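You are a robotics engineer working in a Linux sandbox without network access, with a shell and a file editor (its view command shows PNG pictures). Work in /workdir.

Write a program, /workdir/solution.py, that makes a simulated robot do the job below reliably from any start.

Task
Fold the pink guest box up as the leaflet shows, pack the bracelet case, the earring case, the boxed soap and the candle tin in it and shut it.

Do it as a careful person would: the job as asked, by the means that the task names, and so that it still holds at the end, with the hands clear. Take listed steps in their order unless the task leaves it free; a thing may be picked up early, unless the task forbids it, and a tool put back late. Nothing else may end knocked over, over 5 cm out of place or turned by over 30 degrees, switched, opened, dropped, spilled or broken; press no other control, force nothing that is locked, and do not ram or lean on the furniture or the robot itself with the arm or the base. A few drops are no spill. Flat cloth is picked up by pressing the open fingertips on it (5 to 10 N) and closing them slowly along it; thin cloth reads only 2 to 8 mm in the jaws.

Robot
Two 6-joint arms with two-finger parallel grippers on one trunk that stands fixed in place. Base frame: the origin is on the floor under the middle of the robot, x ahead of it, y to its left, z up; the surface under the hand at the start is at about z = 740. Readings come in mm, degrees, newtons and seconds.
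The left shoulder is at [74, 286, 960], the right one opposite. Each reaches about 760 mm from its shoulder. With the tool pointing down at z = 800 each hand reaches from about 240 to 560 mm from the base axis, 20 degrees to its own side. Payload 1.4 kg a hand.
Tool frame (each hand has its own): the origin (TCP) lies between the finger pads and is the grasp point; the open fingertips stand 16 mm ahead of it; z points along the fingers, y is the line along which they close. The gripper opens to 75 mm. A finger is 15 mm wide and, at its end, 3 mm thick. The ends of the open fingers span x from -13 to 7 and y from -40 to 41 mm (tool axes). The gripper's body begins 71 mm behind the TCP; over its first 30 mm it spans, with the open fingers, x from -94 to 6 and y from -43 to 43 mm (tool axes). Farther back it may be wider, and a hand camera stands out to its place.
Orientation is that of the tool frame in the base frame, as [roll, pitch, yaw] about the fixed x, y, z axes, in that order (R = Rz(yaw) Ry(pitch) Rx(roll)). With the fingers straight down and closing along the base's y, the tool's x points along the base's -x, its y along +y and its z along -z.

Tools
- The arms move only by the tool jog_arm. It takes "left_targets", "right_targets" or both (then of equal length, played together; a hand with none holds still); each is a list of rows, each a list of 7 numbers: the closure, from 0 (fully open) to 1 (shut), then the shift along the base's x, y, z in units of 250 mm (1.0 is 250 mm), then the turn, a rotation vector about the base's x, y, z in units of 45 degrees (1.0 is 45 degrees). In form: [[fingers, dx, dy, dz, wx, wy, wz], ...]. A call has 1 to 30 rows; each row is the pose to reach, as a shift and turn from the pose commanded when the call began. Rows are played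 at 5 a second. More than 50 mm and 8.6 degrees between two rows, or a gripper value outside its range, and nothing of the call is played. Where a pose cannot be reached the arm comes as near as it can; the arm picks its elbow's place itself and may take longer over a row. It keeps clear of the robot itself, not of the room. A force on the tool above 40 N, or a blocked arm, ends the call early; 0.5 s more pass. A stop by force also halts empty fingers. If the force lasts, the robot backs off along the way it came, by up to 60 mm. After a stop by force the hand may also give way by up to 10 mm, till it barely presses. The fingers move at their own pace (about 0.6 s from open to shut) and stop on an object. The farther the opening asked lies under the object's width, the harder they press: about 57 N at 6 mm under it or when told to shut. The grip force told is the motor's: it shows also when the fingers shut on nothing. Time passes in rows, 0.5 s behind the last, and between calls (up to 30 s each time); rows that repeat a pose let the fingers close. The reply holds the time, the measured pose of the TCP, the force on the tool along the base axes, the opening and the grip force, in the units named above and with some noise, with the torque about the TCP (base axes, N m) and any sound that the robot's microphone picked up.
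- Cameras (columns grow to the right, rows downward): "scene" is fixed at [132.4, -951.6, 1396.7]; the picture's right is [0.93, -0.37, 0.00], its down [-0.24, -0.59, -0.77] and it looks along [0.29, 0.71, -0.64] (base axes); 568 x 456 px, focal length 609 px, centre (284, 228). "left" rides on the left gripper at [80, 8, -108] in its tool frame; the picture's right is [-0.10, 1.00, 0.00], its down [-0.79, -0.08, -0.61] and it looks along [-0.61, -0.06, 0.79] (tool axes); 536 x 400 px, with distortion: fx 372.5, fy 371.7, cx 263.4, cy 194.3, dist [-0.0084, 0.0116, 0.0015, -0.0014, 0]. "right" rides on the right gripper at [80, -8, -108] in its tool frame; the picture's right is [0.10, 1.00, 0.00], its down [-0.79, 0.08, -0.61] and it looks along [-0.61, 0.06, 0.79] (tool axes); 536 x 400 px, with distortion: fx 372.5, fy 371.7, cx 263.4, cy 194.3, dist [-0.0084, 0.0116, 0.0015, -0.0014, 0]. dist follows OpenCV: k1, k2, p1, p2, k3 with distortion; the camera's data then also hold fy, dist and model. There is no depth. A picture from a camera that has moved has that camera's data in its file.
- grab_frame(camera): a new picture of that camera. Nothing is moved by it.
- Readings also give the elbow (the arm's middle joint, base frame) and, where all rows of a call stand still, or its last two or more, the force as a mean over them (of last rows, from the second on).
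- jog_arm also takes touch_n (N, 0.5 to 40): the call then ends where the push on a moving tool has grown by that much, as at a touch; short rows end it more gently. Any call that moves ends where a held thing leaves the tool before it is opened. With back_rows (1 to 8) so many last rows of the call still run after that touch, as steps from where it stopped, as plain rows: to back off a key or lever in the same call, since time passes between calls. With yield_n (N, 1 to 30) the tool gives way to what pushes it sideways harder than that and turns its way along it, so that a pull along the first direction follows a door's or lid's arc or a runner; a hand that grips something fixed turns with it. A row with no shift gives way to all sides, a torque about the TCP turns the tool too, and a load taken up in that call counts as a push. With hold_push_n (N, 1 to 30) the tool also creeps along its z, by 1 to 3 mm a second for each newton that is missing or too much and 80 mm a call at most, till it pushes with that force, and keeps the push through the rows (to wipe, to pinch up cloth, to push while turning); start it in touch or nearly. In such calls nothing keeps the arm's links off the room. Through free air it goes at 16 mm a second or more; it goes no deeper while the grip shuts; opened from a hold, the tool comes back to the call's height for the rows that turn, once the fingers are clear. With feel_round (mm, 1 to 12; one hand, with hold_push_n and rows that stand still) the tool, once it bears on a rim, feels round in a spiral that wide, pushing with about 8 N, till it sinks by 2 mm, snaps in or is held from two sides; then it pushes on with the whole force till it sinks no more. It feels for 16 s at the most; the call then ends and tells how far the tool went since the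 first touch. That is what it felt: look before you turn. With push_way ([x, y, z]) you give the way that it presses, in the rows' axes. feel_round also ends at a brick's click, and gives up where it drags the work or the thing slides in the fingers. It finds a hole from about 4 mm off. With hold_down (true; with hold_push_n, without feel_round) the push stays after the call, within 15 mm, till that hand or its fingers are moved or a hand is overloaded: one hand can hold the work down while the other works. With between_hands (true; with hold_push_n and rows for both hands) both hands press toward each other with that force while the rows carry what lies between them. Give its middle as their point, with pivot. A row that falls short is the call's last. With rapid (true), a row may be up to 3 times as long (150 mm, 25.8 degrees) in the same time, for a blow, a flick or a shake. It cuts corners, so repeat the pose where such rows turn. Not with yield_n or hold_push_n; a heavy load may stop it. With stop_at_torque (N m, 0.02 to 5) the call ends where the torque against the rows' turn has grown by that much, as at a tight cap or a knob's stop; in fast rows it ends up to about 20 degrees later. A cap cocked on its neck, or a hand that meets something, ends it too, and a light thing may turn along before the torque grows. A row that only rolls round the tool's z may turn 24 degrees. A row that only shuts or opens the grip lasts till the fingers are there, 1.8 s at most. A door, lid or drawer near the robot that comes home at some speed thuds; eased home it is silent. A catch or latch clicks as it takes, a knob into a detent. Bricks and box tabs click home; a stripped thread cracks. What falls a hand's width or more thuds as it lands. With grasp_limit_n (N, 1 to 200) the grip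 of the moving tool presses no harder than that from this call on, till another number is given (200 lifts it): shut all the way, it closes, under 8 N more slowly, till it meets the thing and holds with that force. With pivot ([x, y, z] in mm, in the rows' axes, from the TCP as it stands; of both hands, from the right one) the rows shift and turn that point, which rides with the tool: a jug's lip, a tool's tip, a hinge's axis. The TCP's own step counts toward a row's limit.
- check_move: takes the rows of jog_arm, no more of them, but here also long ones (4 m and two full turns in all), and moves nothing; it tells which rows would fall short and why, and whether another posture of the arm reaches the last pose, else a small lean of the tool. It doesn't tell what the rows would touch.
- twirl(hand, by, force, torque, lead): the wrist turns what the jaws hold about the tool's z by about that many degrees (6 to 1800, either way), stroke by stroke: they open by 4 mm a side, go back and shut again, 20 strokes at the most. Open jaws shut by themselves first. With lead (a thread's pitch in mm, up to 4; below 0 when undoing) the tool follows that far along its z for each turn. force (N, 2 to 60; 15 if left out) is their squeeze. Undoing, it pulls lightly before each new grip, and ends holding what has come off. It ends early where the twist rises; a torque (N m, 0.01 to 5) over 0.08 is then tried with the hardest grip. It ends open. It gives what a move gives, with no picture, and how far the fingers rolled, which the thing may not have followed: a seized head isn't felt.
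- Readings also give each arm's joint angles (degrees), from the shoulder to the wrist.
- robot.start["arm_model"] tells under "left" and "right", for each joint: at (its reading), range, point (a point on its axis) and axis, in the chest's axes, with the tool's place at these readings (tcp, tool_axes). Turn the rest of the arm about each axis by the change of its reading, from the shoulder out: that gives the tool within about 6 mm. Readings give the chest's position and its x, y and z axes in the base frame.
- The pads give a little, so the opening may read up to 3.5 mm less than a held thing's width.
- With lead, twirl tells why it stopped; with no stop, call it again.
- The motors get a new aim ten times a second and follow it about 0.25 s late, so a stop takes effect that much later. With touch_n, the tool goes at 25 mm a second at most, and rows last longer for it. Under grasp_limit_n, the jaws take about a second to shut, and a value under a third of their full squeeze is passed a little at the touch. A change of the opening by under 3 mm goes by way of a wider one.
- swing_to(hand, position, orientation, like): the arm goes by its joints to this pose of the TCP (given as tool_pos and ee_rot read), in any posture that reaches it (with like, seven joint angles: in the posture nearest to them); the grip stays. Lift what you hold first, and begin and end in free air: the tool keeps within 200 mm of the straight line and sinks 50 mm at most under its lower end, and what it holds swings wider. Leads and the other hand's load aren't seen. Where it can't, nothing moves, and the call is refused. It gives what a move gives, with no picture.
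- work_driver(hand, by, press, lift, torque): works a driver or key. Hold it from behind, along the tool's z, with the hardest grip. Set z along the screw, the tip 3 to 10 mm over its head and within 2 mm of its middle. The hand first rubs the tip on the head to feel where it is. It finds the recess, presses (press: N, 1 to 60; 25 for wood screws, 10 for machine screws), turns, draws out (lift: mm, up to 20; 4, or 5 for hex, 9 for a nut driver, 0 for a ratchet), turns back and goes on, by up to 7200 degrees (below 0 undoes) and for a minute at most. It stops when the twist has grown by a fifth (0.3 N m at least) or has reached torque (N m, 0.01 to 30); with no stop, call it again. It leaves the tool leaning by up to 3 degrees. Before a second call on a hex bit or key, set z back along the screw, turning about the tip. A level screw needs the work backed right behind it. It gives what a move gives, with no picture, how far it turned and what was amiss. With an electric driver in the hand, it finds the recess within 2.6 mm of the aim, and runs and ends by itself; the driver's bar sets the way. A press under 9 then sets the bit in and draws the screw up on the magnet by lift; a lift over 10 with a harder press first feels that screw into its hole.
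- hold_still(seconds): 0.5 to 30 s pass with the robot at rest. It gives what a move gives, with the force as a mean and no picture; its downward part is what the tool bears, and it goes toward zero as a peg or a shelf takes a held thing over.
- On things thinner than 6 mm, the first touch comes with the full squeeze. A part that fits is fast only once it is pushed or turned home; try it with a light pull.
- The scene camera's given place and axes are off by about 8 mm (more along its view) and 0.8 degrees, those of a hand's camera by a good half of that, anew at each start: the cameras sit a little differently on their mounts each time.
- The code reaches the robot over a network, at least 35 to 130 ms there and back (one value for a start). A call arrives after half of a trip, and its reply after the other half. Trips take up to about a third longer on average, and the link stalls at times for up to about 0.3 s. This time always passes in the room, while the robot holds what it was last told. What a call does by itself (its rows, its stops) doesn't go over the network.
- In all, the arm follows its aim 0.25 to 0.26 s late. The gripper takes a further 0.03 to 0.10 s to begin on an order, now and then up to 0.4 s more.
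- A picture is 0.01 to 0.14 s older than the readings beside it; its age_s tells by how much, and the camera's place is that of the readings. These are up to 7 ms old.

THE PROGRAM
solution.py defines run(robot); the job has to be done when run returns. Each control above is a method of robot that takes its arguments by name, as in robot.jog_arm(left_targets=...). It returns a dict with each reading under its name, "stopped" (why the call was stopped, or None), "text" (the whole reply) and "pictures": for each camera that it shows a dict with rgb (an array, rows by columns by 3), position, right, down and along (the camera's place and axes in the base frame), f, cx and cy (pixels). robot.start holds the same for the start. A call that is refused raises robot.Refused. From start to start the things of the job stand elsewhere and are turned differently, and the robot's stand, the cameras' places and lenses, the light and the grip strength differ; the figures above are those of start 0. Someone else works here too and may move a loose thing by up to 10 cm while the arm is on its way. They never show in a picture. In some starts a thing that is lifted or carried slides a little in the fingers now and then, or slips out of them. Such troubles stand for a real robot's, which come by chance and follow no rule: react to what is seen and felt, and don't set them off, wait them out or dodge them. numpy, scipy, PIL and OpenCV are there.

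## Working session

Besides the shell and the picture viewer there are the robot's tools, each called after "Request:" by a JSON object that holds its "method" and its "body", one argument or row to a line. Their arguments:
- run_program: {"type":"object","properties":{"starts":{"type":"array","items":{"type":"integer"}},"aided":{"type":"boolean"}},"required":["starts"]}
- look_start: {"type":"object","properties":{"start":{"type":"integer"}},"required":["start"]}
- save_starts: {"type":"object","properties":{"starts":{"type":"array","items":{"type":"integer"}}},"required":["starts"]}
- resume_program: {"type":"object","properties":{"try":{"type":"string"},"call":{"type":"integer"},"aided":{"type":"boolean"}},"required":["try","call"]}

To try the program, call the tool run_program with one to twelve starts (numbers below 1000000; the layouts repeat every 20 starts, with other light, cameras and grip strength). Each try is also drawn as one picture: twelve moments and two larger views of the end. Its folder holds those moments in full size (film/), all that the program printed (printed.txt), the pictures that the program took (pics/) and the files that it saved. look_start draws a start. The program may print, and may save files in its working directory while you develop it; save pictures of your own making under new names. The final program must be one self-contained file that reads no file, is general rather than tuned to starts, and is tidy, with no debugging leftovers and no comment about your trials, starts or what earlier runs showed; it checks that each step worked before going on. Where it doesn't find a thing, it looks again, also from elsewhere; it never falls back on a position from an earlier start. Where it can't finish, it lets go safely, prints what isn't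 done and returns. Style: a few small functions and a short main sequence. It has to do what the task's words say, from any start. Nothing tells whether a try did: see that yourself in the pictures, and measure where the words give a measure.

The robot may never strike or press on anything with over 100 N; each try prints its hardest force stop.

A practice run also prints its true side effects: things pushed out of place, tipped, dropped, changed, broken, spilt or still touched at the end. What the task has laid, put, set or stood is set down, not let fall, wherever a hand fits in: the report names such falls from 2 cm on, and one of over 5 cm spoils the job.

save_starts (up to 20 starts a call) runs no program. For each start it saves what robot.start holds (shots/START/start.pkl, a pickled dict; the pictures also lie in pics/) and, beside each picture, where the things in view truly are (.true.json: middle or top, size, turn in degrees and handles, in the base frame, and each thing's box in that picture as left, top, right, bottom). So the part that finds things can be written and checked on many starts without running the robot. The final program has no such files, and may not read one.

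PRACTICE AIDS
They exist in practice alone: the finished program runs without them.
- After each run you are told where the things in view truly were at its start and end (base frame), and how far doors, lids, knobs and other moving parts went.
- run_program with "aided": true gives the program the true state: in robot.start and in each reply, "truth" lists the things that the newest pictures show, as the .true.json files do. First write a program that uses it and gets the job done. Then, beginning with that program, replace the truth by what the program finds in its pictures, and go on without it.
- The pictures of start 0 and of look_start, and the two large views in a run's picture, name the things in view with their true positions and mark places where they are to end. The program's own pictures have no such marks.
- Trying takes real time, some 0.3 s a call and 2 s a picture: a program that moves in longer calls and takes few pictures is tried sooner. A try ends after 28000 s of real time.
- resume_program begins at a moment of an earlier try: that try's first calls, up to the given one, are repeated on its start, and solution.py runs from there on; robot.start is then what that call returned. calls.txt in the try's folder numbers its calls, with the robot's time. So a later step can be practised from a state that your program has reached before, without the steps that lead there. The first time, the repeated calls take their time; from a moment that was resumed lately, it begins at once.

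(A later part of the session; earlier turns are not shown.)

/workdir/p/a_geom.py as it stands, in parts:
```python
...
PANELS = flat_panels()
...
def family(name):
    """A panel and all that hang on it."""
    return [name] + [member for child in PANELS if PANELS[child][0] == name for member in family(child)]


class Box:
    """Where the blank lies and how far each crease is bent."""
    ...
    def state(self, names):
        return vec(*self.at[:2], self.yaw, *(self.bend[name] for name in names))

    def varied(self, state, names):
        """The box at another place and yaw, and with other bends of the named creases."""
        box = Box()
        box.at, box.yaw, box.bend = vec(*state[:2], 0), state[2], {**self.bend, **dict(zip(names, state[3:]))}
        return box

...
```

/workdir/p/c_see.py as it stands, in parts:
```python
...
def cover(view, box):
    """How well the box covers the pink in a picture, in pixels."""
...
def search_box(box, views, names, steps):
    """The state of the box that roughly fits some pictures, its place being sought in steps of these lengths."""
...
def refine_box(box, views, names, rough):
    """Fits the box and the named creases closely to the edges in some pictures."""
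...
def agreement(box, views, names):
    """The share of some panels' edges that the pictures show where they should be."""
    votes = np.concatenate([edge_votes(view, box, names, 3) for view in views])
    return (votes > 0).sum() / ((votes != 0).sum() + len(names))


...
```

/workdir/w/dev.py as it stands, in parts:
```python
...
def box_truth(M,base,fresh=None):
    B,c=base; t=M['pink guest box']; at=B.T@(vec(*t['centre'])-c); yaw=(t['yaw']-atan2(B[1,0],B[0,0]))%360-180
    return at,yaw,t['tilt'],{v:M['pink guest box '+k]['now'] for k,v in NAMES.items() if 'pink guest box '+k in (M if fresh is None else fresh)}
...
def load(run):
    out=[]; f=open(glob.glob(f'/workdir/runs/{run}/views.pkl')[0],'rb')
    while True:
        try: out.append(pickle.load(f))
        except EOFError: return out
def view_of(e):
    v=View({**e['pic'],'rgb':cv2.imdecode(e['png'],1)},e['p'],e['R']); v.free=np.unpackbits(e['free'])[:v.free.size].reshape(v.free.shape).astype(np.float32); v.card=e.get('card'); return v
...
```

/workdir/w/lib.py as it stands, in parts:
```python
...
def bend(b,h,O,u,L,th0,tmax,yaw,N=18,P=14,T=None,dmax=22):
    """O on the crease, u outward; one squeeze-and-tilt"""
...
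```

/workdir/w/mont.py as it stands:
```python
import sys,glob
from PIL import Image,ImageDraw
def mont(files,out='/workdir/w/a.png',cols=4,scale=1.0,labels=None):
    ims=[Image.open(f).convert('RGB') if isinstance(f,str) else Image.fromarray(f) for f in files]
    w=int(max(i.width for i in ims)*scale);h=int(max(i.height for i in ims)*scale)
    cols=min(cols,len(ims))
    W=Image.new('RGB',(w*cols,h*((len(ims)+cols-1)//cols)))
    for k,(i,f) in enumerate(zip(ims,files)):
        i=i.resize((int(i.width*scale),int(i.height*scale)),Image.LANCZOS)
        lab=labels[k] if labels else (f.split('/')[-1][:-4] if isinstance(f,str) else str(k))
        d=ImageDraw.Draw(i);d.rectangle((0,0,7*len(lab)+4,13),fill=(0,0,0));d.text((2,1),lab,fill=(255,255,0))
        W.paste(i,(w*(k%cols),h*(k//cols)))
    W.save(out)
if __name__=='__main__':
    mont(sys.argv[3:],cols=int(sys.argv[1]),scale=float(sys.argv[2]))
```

View /workdir/runs/066_start206/film.png

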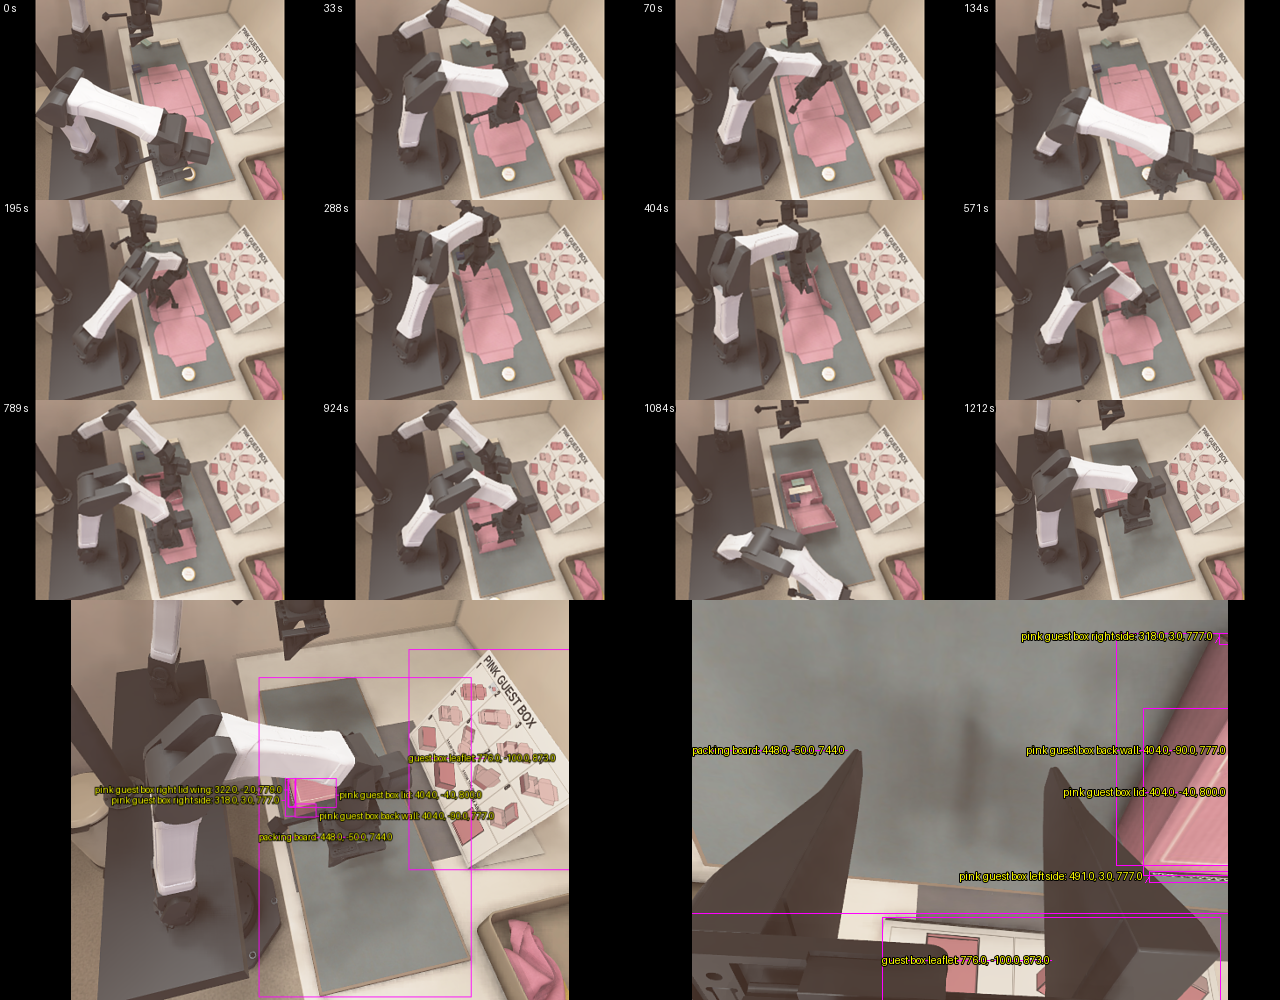

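View /workdir/runs/066_start209/film.png

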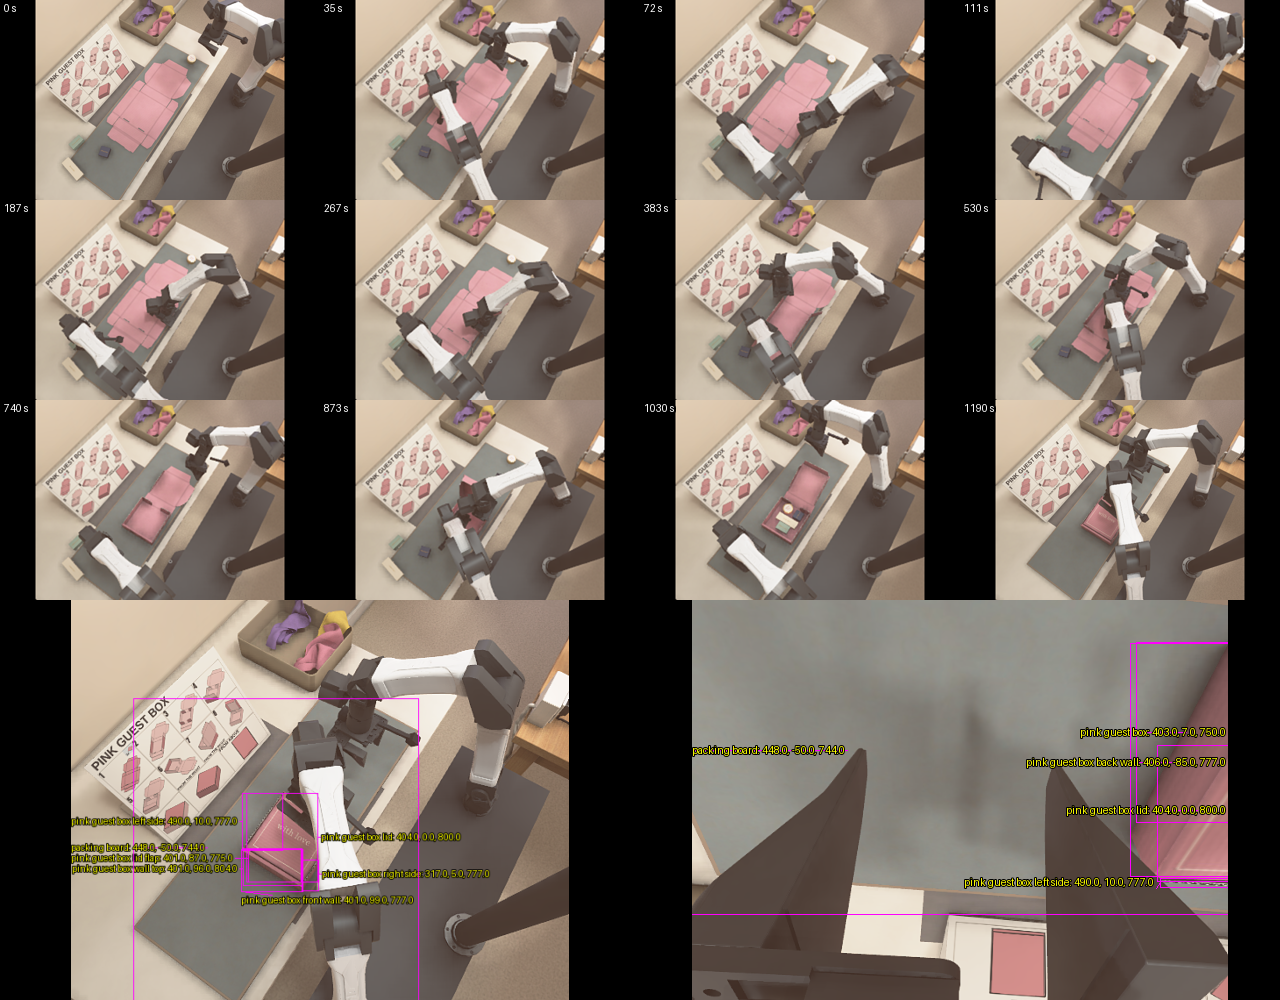

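```bash
cd /workdir && ls -la runs/06[025]*/views.pkl runs/058*/views.pkl 2>/dev/null | awk '{print $5,$9}' | tr '\n' ' ' | cut -c1-1500; echo; for d in runs/058_start* runs/06[025]_start*; do if tail -1 $d/log.txt | grep -q DONE; then echo "$(basename $d | cut -c1-3,10-) $(sed -n '/ shut \[.*l \[/h; ${x;p}' $d/log.txt >/dev/null; tail -4 $d/log.txt | grep -a ' see ' | cut -d']' -f2- | tr '\n' '|' | cut -c1-200)"; fi; done; for s in 200 201 202 203 204 205 207 208; do echo "$s: $(tail -7 runs/066_start$s/calls.txt | awk '{print $2,$4}' | tr '\n' ' ')"; done
```

```text
35436302 runs/058_start141/views.pkl 37264719 runs/058_start142/views.pkl 39570482 runs/058_start143/views.pkl 26110124 runs/058_start147/views.pkl 40114337 runs/058_start148/views.pkl 12966748 runs/058_start151/views.pkl 33530141 runs/058_start152/views.pkl 38757596 runs/058_start153/views.pkl 36620483 runs/058_start154/views.pkl 33198828 runs/058_start155/views.pkl 35719444 runs/060_start160/views.pkl 36099755 runs/060_start161/views.pkl 35933780 runs/060_start162/views.pkl 38235991 runs/060_start164/views.pkl 36945314 runs/060_start165/views.pkl 27042301 runs/060_start166/views.pkl 38528858 runs/060_start167/views.pkl 36601507 runs/060_start168/views.pkl 34618859 runs/060_start169/views.pkl 32698932 runs/060_start170/views.pkl 32640347 runs/062_start172/views.pkl 32916089 runs/062_start173/views.pkl 35953950 runs/062_start174/views.pkl 32288292 runs/062_start175/views.pkl 31240755 runs/062_start177/views.pkl 32739780 runs/062_start178/views.pkl 37745519 runs/062_start179/views.pkl 37537825 runs/062_start180/views.pkl 38385356 runs/062_start183/views.pkl 38006455 runs/062_start184/views.pkl 37013784 runs/062_start186/views.pkl 37940064 runs/065_start181/views.pkl 35359826 runs/065_start182/views.pkl 38970158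 runs/065_start185/views.pkl 26008307 runs/065_start187/views.pkl 23986602 runs/065_start188/views.pkl 32860298 runs/065_start189/views.pkl 31866943 runs/065_start190/views.pkl 40025348 runs/065_start191/views.pkl 33383315 runs/065_start193/views.pkl 35348126 runs/065_st

058141  -0.4 q0.92 err [0.2 0.4] 0.6 B=87/88 L=93/94 own 0.92/0.95|
058143  -0.5 q0.74 err [4.6 2.9] -0.5 B=84/88 L=95/94 own 0.74/0.87|
058152  -0.3 q0.55 err [ 0.1 -1. ] -0.1 B=87/89 L=88/93 own 0.55/0.77 0.51/0.79 0.38/0.38| -0.2 q0.49 err [ 2.2 -0.1] -0.0 B=86/89 L=89/93 own 0.49/0.69 0.49/0.69 0.48/0.83|
058154  1.3 q0.93 err [-0.5  0.7] -0.2 B=87/88 L=94/94 own 0.93/0.98|
058155  0.8 q0.82 err [-0.   0.6] 0.6 B=88/88 L=93/94 own 0.82/0.96|
058159  -1.3 q0.79 err [1.1 1.6] -0.3 B=85/88 L=96/94 own 0.79/0.93|
060161  0.0 q0.79 err [0.2 1.5] 0.0 B=84/88 L=96/94 own 0.79/0.95|
060162  5.5 q0.73 err [4.3 3.4] 0.2 B=84/90 L=96/93 own 0.73/0.92|
060164  -0.7 q0.88 err [0.9 2.3] -0.0 B=84/88 L=96/94 own 0.88/0.96|
060165  -1.1 q0.76 err [1.5 2.1] 0.6 B=85/90 L=95/92 own 0.76/0.94|
060167  -0.3 q0.75 err [0.3 3. ] 0.3 B=85/88 L=96/94 own 0.75/0.94|
060168  -0.0 q0.86 err [-1.5  0.2] -0.2 B=84/88 L=96/94 own 0.86/0.97|
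060169  -1.7 q0.67 err [3.5 2.8] 0.3 B=82/88 L=96/94 own 0.67/0.83|
060170  0.4 q0.86 err [1.1 3.7] -0.1 B=81/88 L=96/94 own 0.86/0.87|
060171  0.3 q0.86 err [0.8 1.3] 0.4 B=84/89 L=95/93 own 0.86/0.93|
062172  0.2 q0.67 err [0.1 0.6] 0.5 B=86/89 L=95/93 own 0.67/0.90|
062173  -2.2 q0.75 err [1.4 3. ] 0.8 B=86/89 L=95/93 own 0.75/0.93|
062174  0.2 q0.83 err [-0.3  1.3] -0.1 B=86/89 L=94/93 own 0.83/0.95|
062175  0.5 q0.70 err [1.2 0.5] 0.2 B=82/88 L=96/94 own 0.70/0.67|
062177  -0.1 q0.70 err [-1.6 -0.6] -0.1 B=85/88 L=96/94 own 0.70/0.76|
062178  0.1 q0.76 err [-0.2  3.1] 0.1 B=85/88 L=96/94 own 0.76/0.96|
062179  0.6 q0.89 err [0.2 1.6] 0.6 B=84/88 L=96/94 own 0.89/0.88|
062180  -1.1 q0.78 err [0.8 2. ] -0.1 B=85/88 L=96/94 own 0.78/0.96|
062183  0.3 q0.62 err [1.9 2.9] 0.3 B=85/90 L=95/92 own 0.62/0.95 0.62/0.95 0.52/0.76|
062184  2.4 q0.89 err [2.  2.4] 0.0 B=85/88 L=96/94 own 0.89/0.91|
062186  1.6 q0.66 err [3.5 3.5] 0.3 B=83/88 L=96/94 own 0.66/0.89|
065181  0.8 q0.74 err [-0.6  0.7] -0.2 B=85/88 L=95/94 own 0.74/0.97|
065182  5.1 q0.79 err [1.5 4. ] 0.8 B=85/90 L=96/93 own 0.79/0.96|
065185  -0.8 q0.93 err [-0.9  3.1] -0.1 B=86/89 L=94/93 own 0.93/0.98|
065189  1.7 q0.60 err [4.1 3.6] -0.3 B=84/90 L=96/93 own 0.60/0.93 0.60/0.93 0.59/0.70|
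065190  2.6 q0.72 err [ 3.4 -0.2] 0.1 B=85/88 L=91/94 own 0.72/0.83|
065191  0.1 q0.84 err [-1.4  0.6] 0.2 B=86/88 L=95/94 own 0.84/0.95|
065193  -0.8 q0.73 err [0.8 3.7] 0.2 B=86/89 L=95/93 own 0.73/0.94|
065195  0.3 q0.74 err [-1.2  1.9] 0.1 B=84/88 L=96/94 own 0.74/0.93|
065196  1.9 q0.54 err [5.1 3.7] 0.6 B=84/90 L=96/93 own 0.54/0.89 0.54/0.89 0.43/0.89| 1.8 q0.53 err [4.9 3.6] 0.5 B=84/90 L=96/93 own 0.53/0.85 0.53/0.85 0.51/0.57|
065199  0.0 q0.92 err [0.8 3. ] 0.0 B=85/89 L=95/93 own 0.92/0.96|
200: 1221.4 jog_arm 1223.4 jog_arm 1225.6 jog_arm 1225.6 grab_frame 1227.1 jog_arm 1227.2 grab_frame 1233.4 jog_arm 
201: 1105.1 jog_arm 1106.9 jog_arm 1109.4 jog_arm 1109.4 grab_frame 1110.9 jog_arm 1111.0 grab_frame 1117.7 jog_arm 
202: 1137.9 jog_arm 1140.0 jog_arm 1142.6 jog_arm 1142.7 grab_frame 1144.4 jog_arm 1144.5 grab_frame 1150.8 jog_arm 
203: 1667.9 jog_arm 1670.0 jog_arm 1672.2 jog_arm 1672.2 grab_frame 1673.8 jog_arm 1673.8 grab_frame 1679.8 jog_arm 
204: 1376.9 jog_arm 1378.9 jog_arm 1381.2 jog_arm 1381.3 grab_frame 1382.9 jog_arm 1383.0 grab_frame 1387.8 jog_arm 
205: 1173.2 jog_arm 1175.1 jog_arm 1177.2 jog_arm 1177.4 grab_frame 1178.7 jog_arm 1178.8 grab_frame 1185.0 jog_arm 
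207: 1163.4 jog_arm 1165.4 jog_arm 1167.8 jog_arm 1168.0 grab_frame 1169.7 jog_arm 1169.8 grab_frame 1176.5 jog_arm 
208: 1133.1 jog_arm 1135.0 jog_arm 1137.4 jog_arm 1137.5 grab_frame 1138.8 jog_arm 1138.9 grab_frame 1144.3 jog_arm 
```

```bash
cd /workdir && cat > w/t61.py <<'E'
import sys,glob,os,pickle
sys.path.insert(0,'/workdir/w')
from dev import *
out={}
for p in sorted(glob.glob('/workdir/runs/0[56]*/views.pkl')):
    run=os.path.basename(os.path.dirname(p))
    if run<'053': continue
    try: es=load(run)
    except Exception as e: print(run,e); continue
    groups=[]
    for e in es:
        if e['tag'].startswith('see') and 'back,lid' in e['tag']:
            if e['tag'].startswith('see 0'): groups.append([])
            groups[-1].append(e)
    for k,g in enumerate(groups): out[run,k]=g
pickle.dump(out,open('/tmp/lids.pkl','wb')); print(len(out))
for key,g in out.items():
    e=g[0]; at,yaw,tilt,b=box_truth(g[-1]['truth'],e['true_base'])
    if e['box'][2]['lid']>30 and b['lid']+b['back']<178 or e['box'][2]['lid']<30 and b['lid']>15: print(key,len(g),'guess',e['box'][2]['back'],e['box'][2]['lid'],'true',b['back'],b['lid'],b['flap'])
E
python3 w/t61.py; cat w/ov2.py | head -30
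```

```text
133
('060_start160', 0) 2 guess 32.0 0.0 true -1.2 27.6 65.7
('060_start160', 1) 2 guess -2.0 28.8319687269931 true -1.2 27.6 65.7
('060_start160', 2) 2 guess 32.0 0.0 true -0.7 30.7 65.7
('060_start160', 3) 2 guess 1.9910293023517758 28.45115118796712 true -0.7 30.7 65.7
('060_start160', 4) 2 guess 32.0 0.0 true -1.8 27.4 65.1
('060_start160', 5) 2 guess 2.9417002551312814 24.62417158048833 true -1.8 27.4 65.1
('060_start160', 6) 2 guess 32.0 0.0 true -0.3 31.8 65.1
('060_start160', 7) 2 guess -0.24248954270794745 31.408705602862238 true -0.3 31.8 65.1
('060_start160', 8) 2 guess 0.21438609710212625 31.67740307216701 true -0.0 31.9 65.1
('060_start160', 9) 2 guess 32.0 0.0 true -0.3 31.1 64.9
"""ov2.py RUN:call ... : views with the true box (left) and the fitted box (right)"""
import sys,os; os.makedirs('/tmp/x',exist_ok=True); os.chdir('/tmp/x'); sys.path.insert(0,'/workdir/w')
from dev import *
from mont import mont
ims=[];labs=[]
for arg in sys.argv[1:]:
  run,c=arg.split(':'); c=int(c); g=[e for e in load(run) if c-1<=e['call']<=c+2]; views=[view_of(e) for e in g]
  names=[n for n in g[0]['tag'][6:].split(',') if n]; box=Box(); box.at,box.yaw,box.bend=g[0]['box']; fitted,_=fit_box(box,views,names)
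  true=box.varied(box.state(()),()); true.at,true.yaw,tilt,b=box_truth(g[-1]['truth'],g[-1]['true_base']); true.bend.update({n:b[n] for n in names}); true.at[2]=0
  print(box.state(names),fitted.state(names),true.state(names))
  for v in views:
   for bx in (true,fitted):
    im=v.picture['rgb'].copy(); panel,flat,edges=box_edges(bx,v.p); vo=edge_votes(v,bx,PANELS,3)
    for (x,y),k in zip(v.project(edges[0]),vo):
        if abs(x)<2000 and abs(y)<2000: cv2.circle(im,(int(x),int(y)),1,(0,255,0) if k>0 else (0,0,255) if k<0 else (90,90,90),-1)
    ims+=[im]; labs+=[f"{run[-3:]} {(vo>0).sum()}/{(vo!=0).sum()} cover {cover(v,bx)/30:.0f} own {edge_votes(v,bx,names).sum():.0f}"]
mont(ims[:12],cols=4,scale=.75,labels=labs)
```

```bash
cd /workdir && cat > w/t62.py <<'E'
import sys,glob,os,pickle
sys.path.insert(0,'/workdir/w')
from dev import *
from multiprocessing import Pool
G=pickle.load(open('/tmp/lids.pkl','rb'))
def job(key):
    g=G[key][:2]; views=[view_of(e) for e in g]; names=['back','lid']
    box=Box(); box.at,box.yaw,box.bend=g[0]['box']
    s=f'{key[0][-3:]} flap {box.bend["flap"]:.0f}'
    for guess,steps in ((box,(0,8,3)),(box.varied((*box.state(()),15,0,0),family('back')),(8,3))):
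        fitted = refine_box(guess, views, names, search_box(guess, views, names, steps))
        again = search_box(guess.varied(fitted.state(()), ()), views, names, (0,))
        if abs(again - fitted.state(names)).max() > 5: fitted = refine_box(guess, views, names, again)
        s+=f" | {(fitted.state(names)-np.r_[box.state(()),0,0]).round(0)} {agreement(fitted,views,PANELS):.2f} {agreement(fitted,views,names):.2f} cover {sum(cover(v,fitted) for v in views)/30:.0f}"
    return s
keys=[k for k,g in G.items() if g[0]['box'][2]['lid']==90]
with Pool(2) as p: print('\n'.join(p.map(job,keys)))
E
OMP_NUM_THREADS=1 OPENBLAS_NUM_THREADS=1 timeout 550 python3 w/t62.py; grep -a ' see ' runs/065_start196/log.txt | tail -2 | cut -c1-30; grep -a ' see ' runs/065_start189/log.txt | tail -1 | cut -c1-30; cat w/mont.py
```

```text
124 flap 90 | [ 1.  2. -0. 86. 96.] 0.91 0.98 cover 3115 | [ 1.  1. -0. -2. -2.] 0.48 0.00 cover 1024
126 flap 90 | [-1.  5.  1. 85. 95.] 0.88 0.96 cover 2254 | [ 1.  2.  2. 91. 96.] 0.67 0.79 cover 2041
127 flap 90 | [ 3. 12. -0. 86. 96.] 0.78 0.91 cover 2111 | [ 3. 12. -0. 86. 96.] 0.73 0.91 cover 1857
137 flap 90 | [ 6.  2. -0. 85. 96.] 0.81 0.91 cover 2329 | [ 6.  3.  0. 96. 33.] 0.51 0.02 cover 1862
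141 flap 90 | [ 1.  8.  1. 87. 93.] 0.91 0.95 cover 2813 | [ 1.  7.  1. 87. 36.] 0.87 0.65 cover 2805
143 flap 90 | [ 5.  5.  0. 84. 95.] 0.74 0.87 cover 3277 | [-7.  3. -4. -2. -2.] 0.30 0.00 cover 2009
152 flap 90 | [ 4.  9.  1. 87. 89.] 0.52 0.84 cover 2659 | [-1.  5.  0. 91. 96.] 0.45 0.85 cover 2655
154 flap 90 | [ 0.  5.  0. 87. 94.] 0.93 0.98 cover 2830 | [ 0.  6.  0. -2. -2.] 0.50 0.00 cover 1099
155 flap 90 | [-1.  7.  0. 88. 93.] 0.82 0.96 cover 2823 | [-0.  8.  0. 89. 21.] 0.74 0.67 cover 2774
161 flap 90 | [ 1.  6.  0. 84. 96.] 0.79 0.95 cover 2981 | [ 0.  6.  0. -2. -2.] 0.53 0.00 cover 1770
162 flap 90 | [ 3. 11.  0. 84. 96.] 0.73 0.92 cover 2449 | [ 3. 11.  1. 96. 85.] 0.34 0.15 cover 2088
164 flap 90 | [ 1.  5. -0. 84. 96.] 0.88 0.96 cover 2238 | [ 1.  5.  0. 85. 32.] 0.81 0.80 cover 934
165 flap 90 | [ 1.  9.  1. 85. 95.] 0.76 0.94 cover 2003 | [-1.  8.  1. 89. 18.] 0.67 0.65 cover 1980
167 flap 90 | [ 0.  3.  0. 85. 96.] 0.75 0.94 cover 2695 | [-0.  3.  0. 87. 49.] 0.72 0.78 cover 2618
168 flap 90 | [-2.  7.  0. 84. 96.] 0.86 0.97 cover 2587 | [-2.  8.  0. 84. 32.] 0.77 0.70 cover 2551
169 flap 90 | [ 4.  6.  0. 82. 96.] 0.67 0.83 cover 2034 | [ 2.  4.  0. 85. 20.] 0.79 0.47 cover 2051
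170 flap 90 | [ 5.  4. -0. 81. 96.] 0.86 0.87 cover 2396 | [ 5.  3. -0. 85. 34.] 0.91 0.93 cover 2408
172 flap 90 | [ 2. 10.  1. 86. 95.] 0.67 0.90 cover 2712 | [ 2. 10.  1. 87. 34.] 0.64 0.74 cover 2662
173 flap 90 | [ 3. 11.  0. 86. 95.] 0.75 0.93 cover 2596 | [ 3. 11.  0. 87. 32.] 0.75 0.85 cover 2581
174 flap 90 | [ 2.  6. -0. 86. 94.] 0.83 0.95 cover 2338 | [ 2.  6. -0. 88. 34.] 0.74 0.91 cover 2168
175 flap 90 | [ 3.  1. -0. 82. 96.] 0.70 0.67 cover 3095 | [ 1. -1.  0. 96. 86.] 0.45 0.13 cover 2815
177 flap 90 | [ 1.  1.  0. 85. 96.] 0.70 0.76 cover 1872 | [ 1.  1.  0. 86. 57.] 0.67 0.51 cover 1648
178 flap 90 | [ 3.  4. -0. 85. 96.] 0.76 0.96 cover 2873 | [ 8. -0.  6. -2.  1.] 0.15 0.07 cover 1424
179 flap 90 | [ 1.  7.  1. 84. 96.] 0.89 0.88 cover 2501 | [ 1.  6.  0. -2. -2.] 0.54 0.05 cover 984
180 flap 90 | [-1.  6.  0. 85. 96.] 0.78 0.96 cover 3256 | [-1.  6.  1. 87. 37.] 0.67 0.69 cover 2961
183 flap 90 | [ 2.  4.  0. 85. 95.] 0.62 0.95 cover 2692 | [ 1.  3.  0. 90. 35.] 0.52 0.76 cover 2524
184 flap 90 | [ 4.  5. -0. 85. 96.] 0.89 0.91 cover 2494 | [ 4.  5.  0. 86. 36.] 0.87 0.71 cover 2455
186 flap 90 | [ 2.  7.  0. 83. 96.] 0.66 0.89 cover 2905 | [ 2.  5.  1. 85. 96.] 0.57 0.94 cover 2592
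181 flap 90 | [ 3.  3. -0. 85. 95.] 0.74 0.97 cover 2500 | [ 3.  3. -0.  0. -2.] 0.45 0.00 cover 1891
182 flap 90 | [ 4.  7.  0. 85. 96.] 0.79 0.96 cover 2815 | [ 3.  5.  0. 86. 96.] 0.60 0.96 cover 2499
185 flap 90 | [-1.  6.  1. 86. 94.] 0.93 0.98 cover 2187 | [-1.  5.  1. 86. 45.] 0.90 0.83 cover 2179
189 flap 90 | [ 6. 13.  0. 84. 96.] 0.60 0.93 cover 2338 | [ 5. 13.  1. 86. 32.] 0.59 0.70 cover 2273
190 flap 90 | [ 5.  3. -0. 85. 91.] 0.72 0.83 cover 2358 | [ 3.  2. -0. 86. 96.] 0.59 0.86 cover 2262
191 flap 90 | [ 1.  7.  0. 86. 95.] 0.84 0.95 cover 2632 | [ 1.  7.  0.  1. -2.] 0.44 0.02 cover 1779
193 flap 90 | [ 1. 12.  1. 86. 95.] 0.73 0.94 cover 3002 | [ 2. 12.  0. 86. 96.] 0.60 0.94 cover 2789
195 flap 90 | [ 1.  7.  0. 84. 96.] 0.74 0.93 cover 2744 | [ 1.  7.  0. 86. 34.] 0.68 0.83 cover 2295
196 flap 90 | [ 5.  8.  0. 84. 96.] 0.54 0.89 cover 2517 | [ 3.  8.  0. 85. 96.] 0.43 0.89 cover 2300
199 flap 90 | [ 1.  6.  0. 85. 95.] 0.92 0.96 cover 2843 | [ 1.  6.  0. -2. -2.] 0.51 0.00 cover 1337
483 see [-46.   3.] 1.9 q0.54 
485 see [-46.   3.] 1.8 q0.53 
493 see [-44.  31.] 1.7 q0.60 
import sys,glob
from PIL import Image,ImageDraw
def mont(files,out='/workdir/w/a.png',cols=4,scale=1.0,labels=None):
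    ims=[Image.open(f).convert('RGB') if isinstance(f,str) else Image.fromarray(f) for f in files]
    w=int(max(i.width for i in ims)*scale);h=int(max(i.height for i in ims)*scale)
    cols=min(cols,len(ims))
    W=Image.new('RGB',(w*cols,h*((len(ims)+cols-1)//cols)))
    for k,(i,f) in enumerate(zip(ims,files)):
        i=i.resize((int(i.width*scale),int(i.height*scale)),Image.LANCZOS)
        lab=labels[k] if labels else (f.split('/')[-1][:-4] if isinstance(f,str) else str(k))
        d=ImageDraw.Draw(i);d.rectangle((0,0,7*len(lab)+4,13),fill=(0,0,0));d.text((2,1),lab,fill=(255,255,0))
        W.paste(i,(w*(k%cols),h*(k//cols)))
    W.save(out)
if __name__=='__main__':
    mont(sys.argv[3:],cols=int(sys.argv[1]),scale=float(sys.argv[2]))
```

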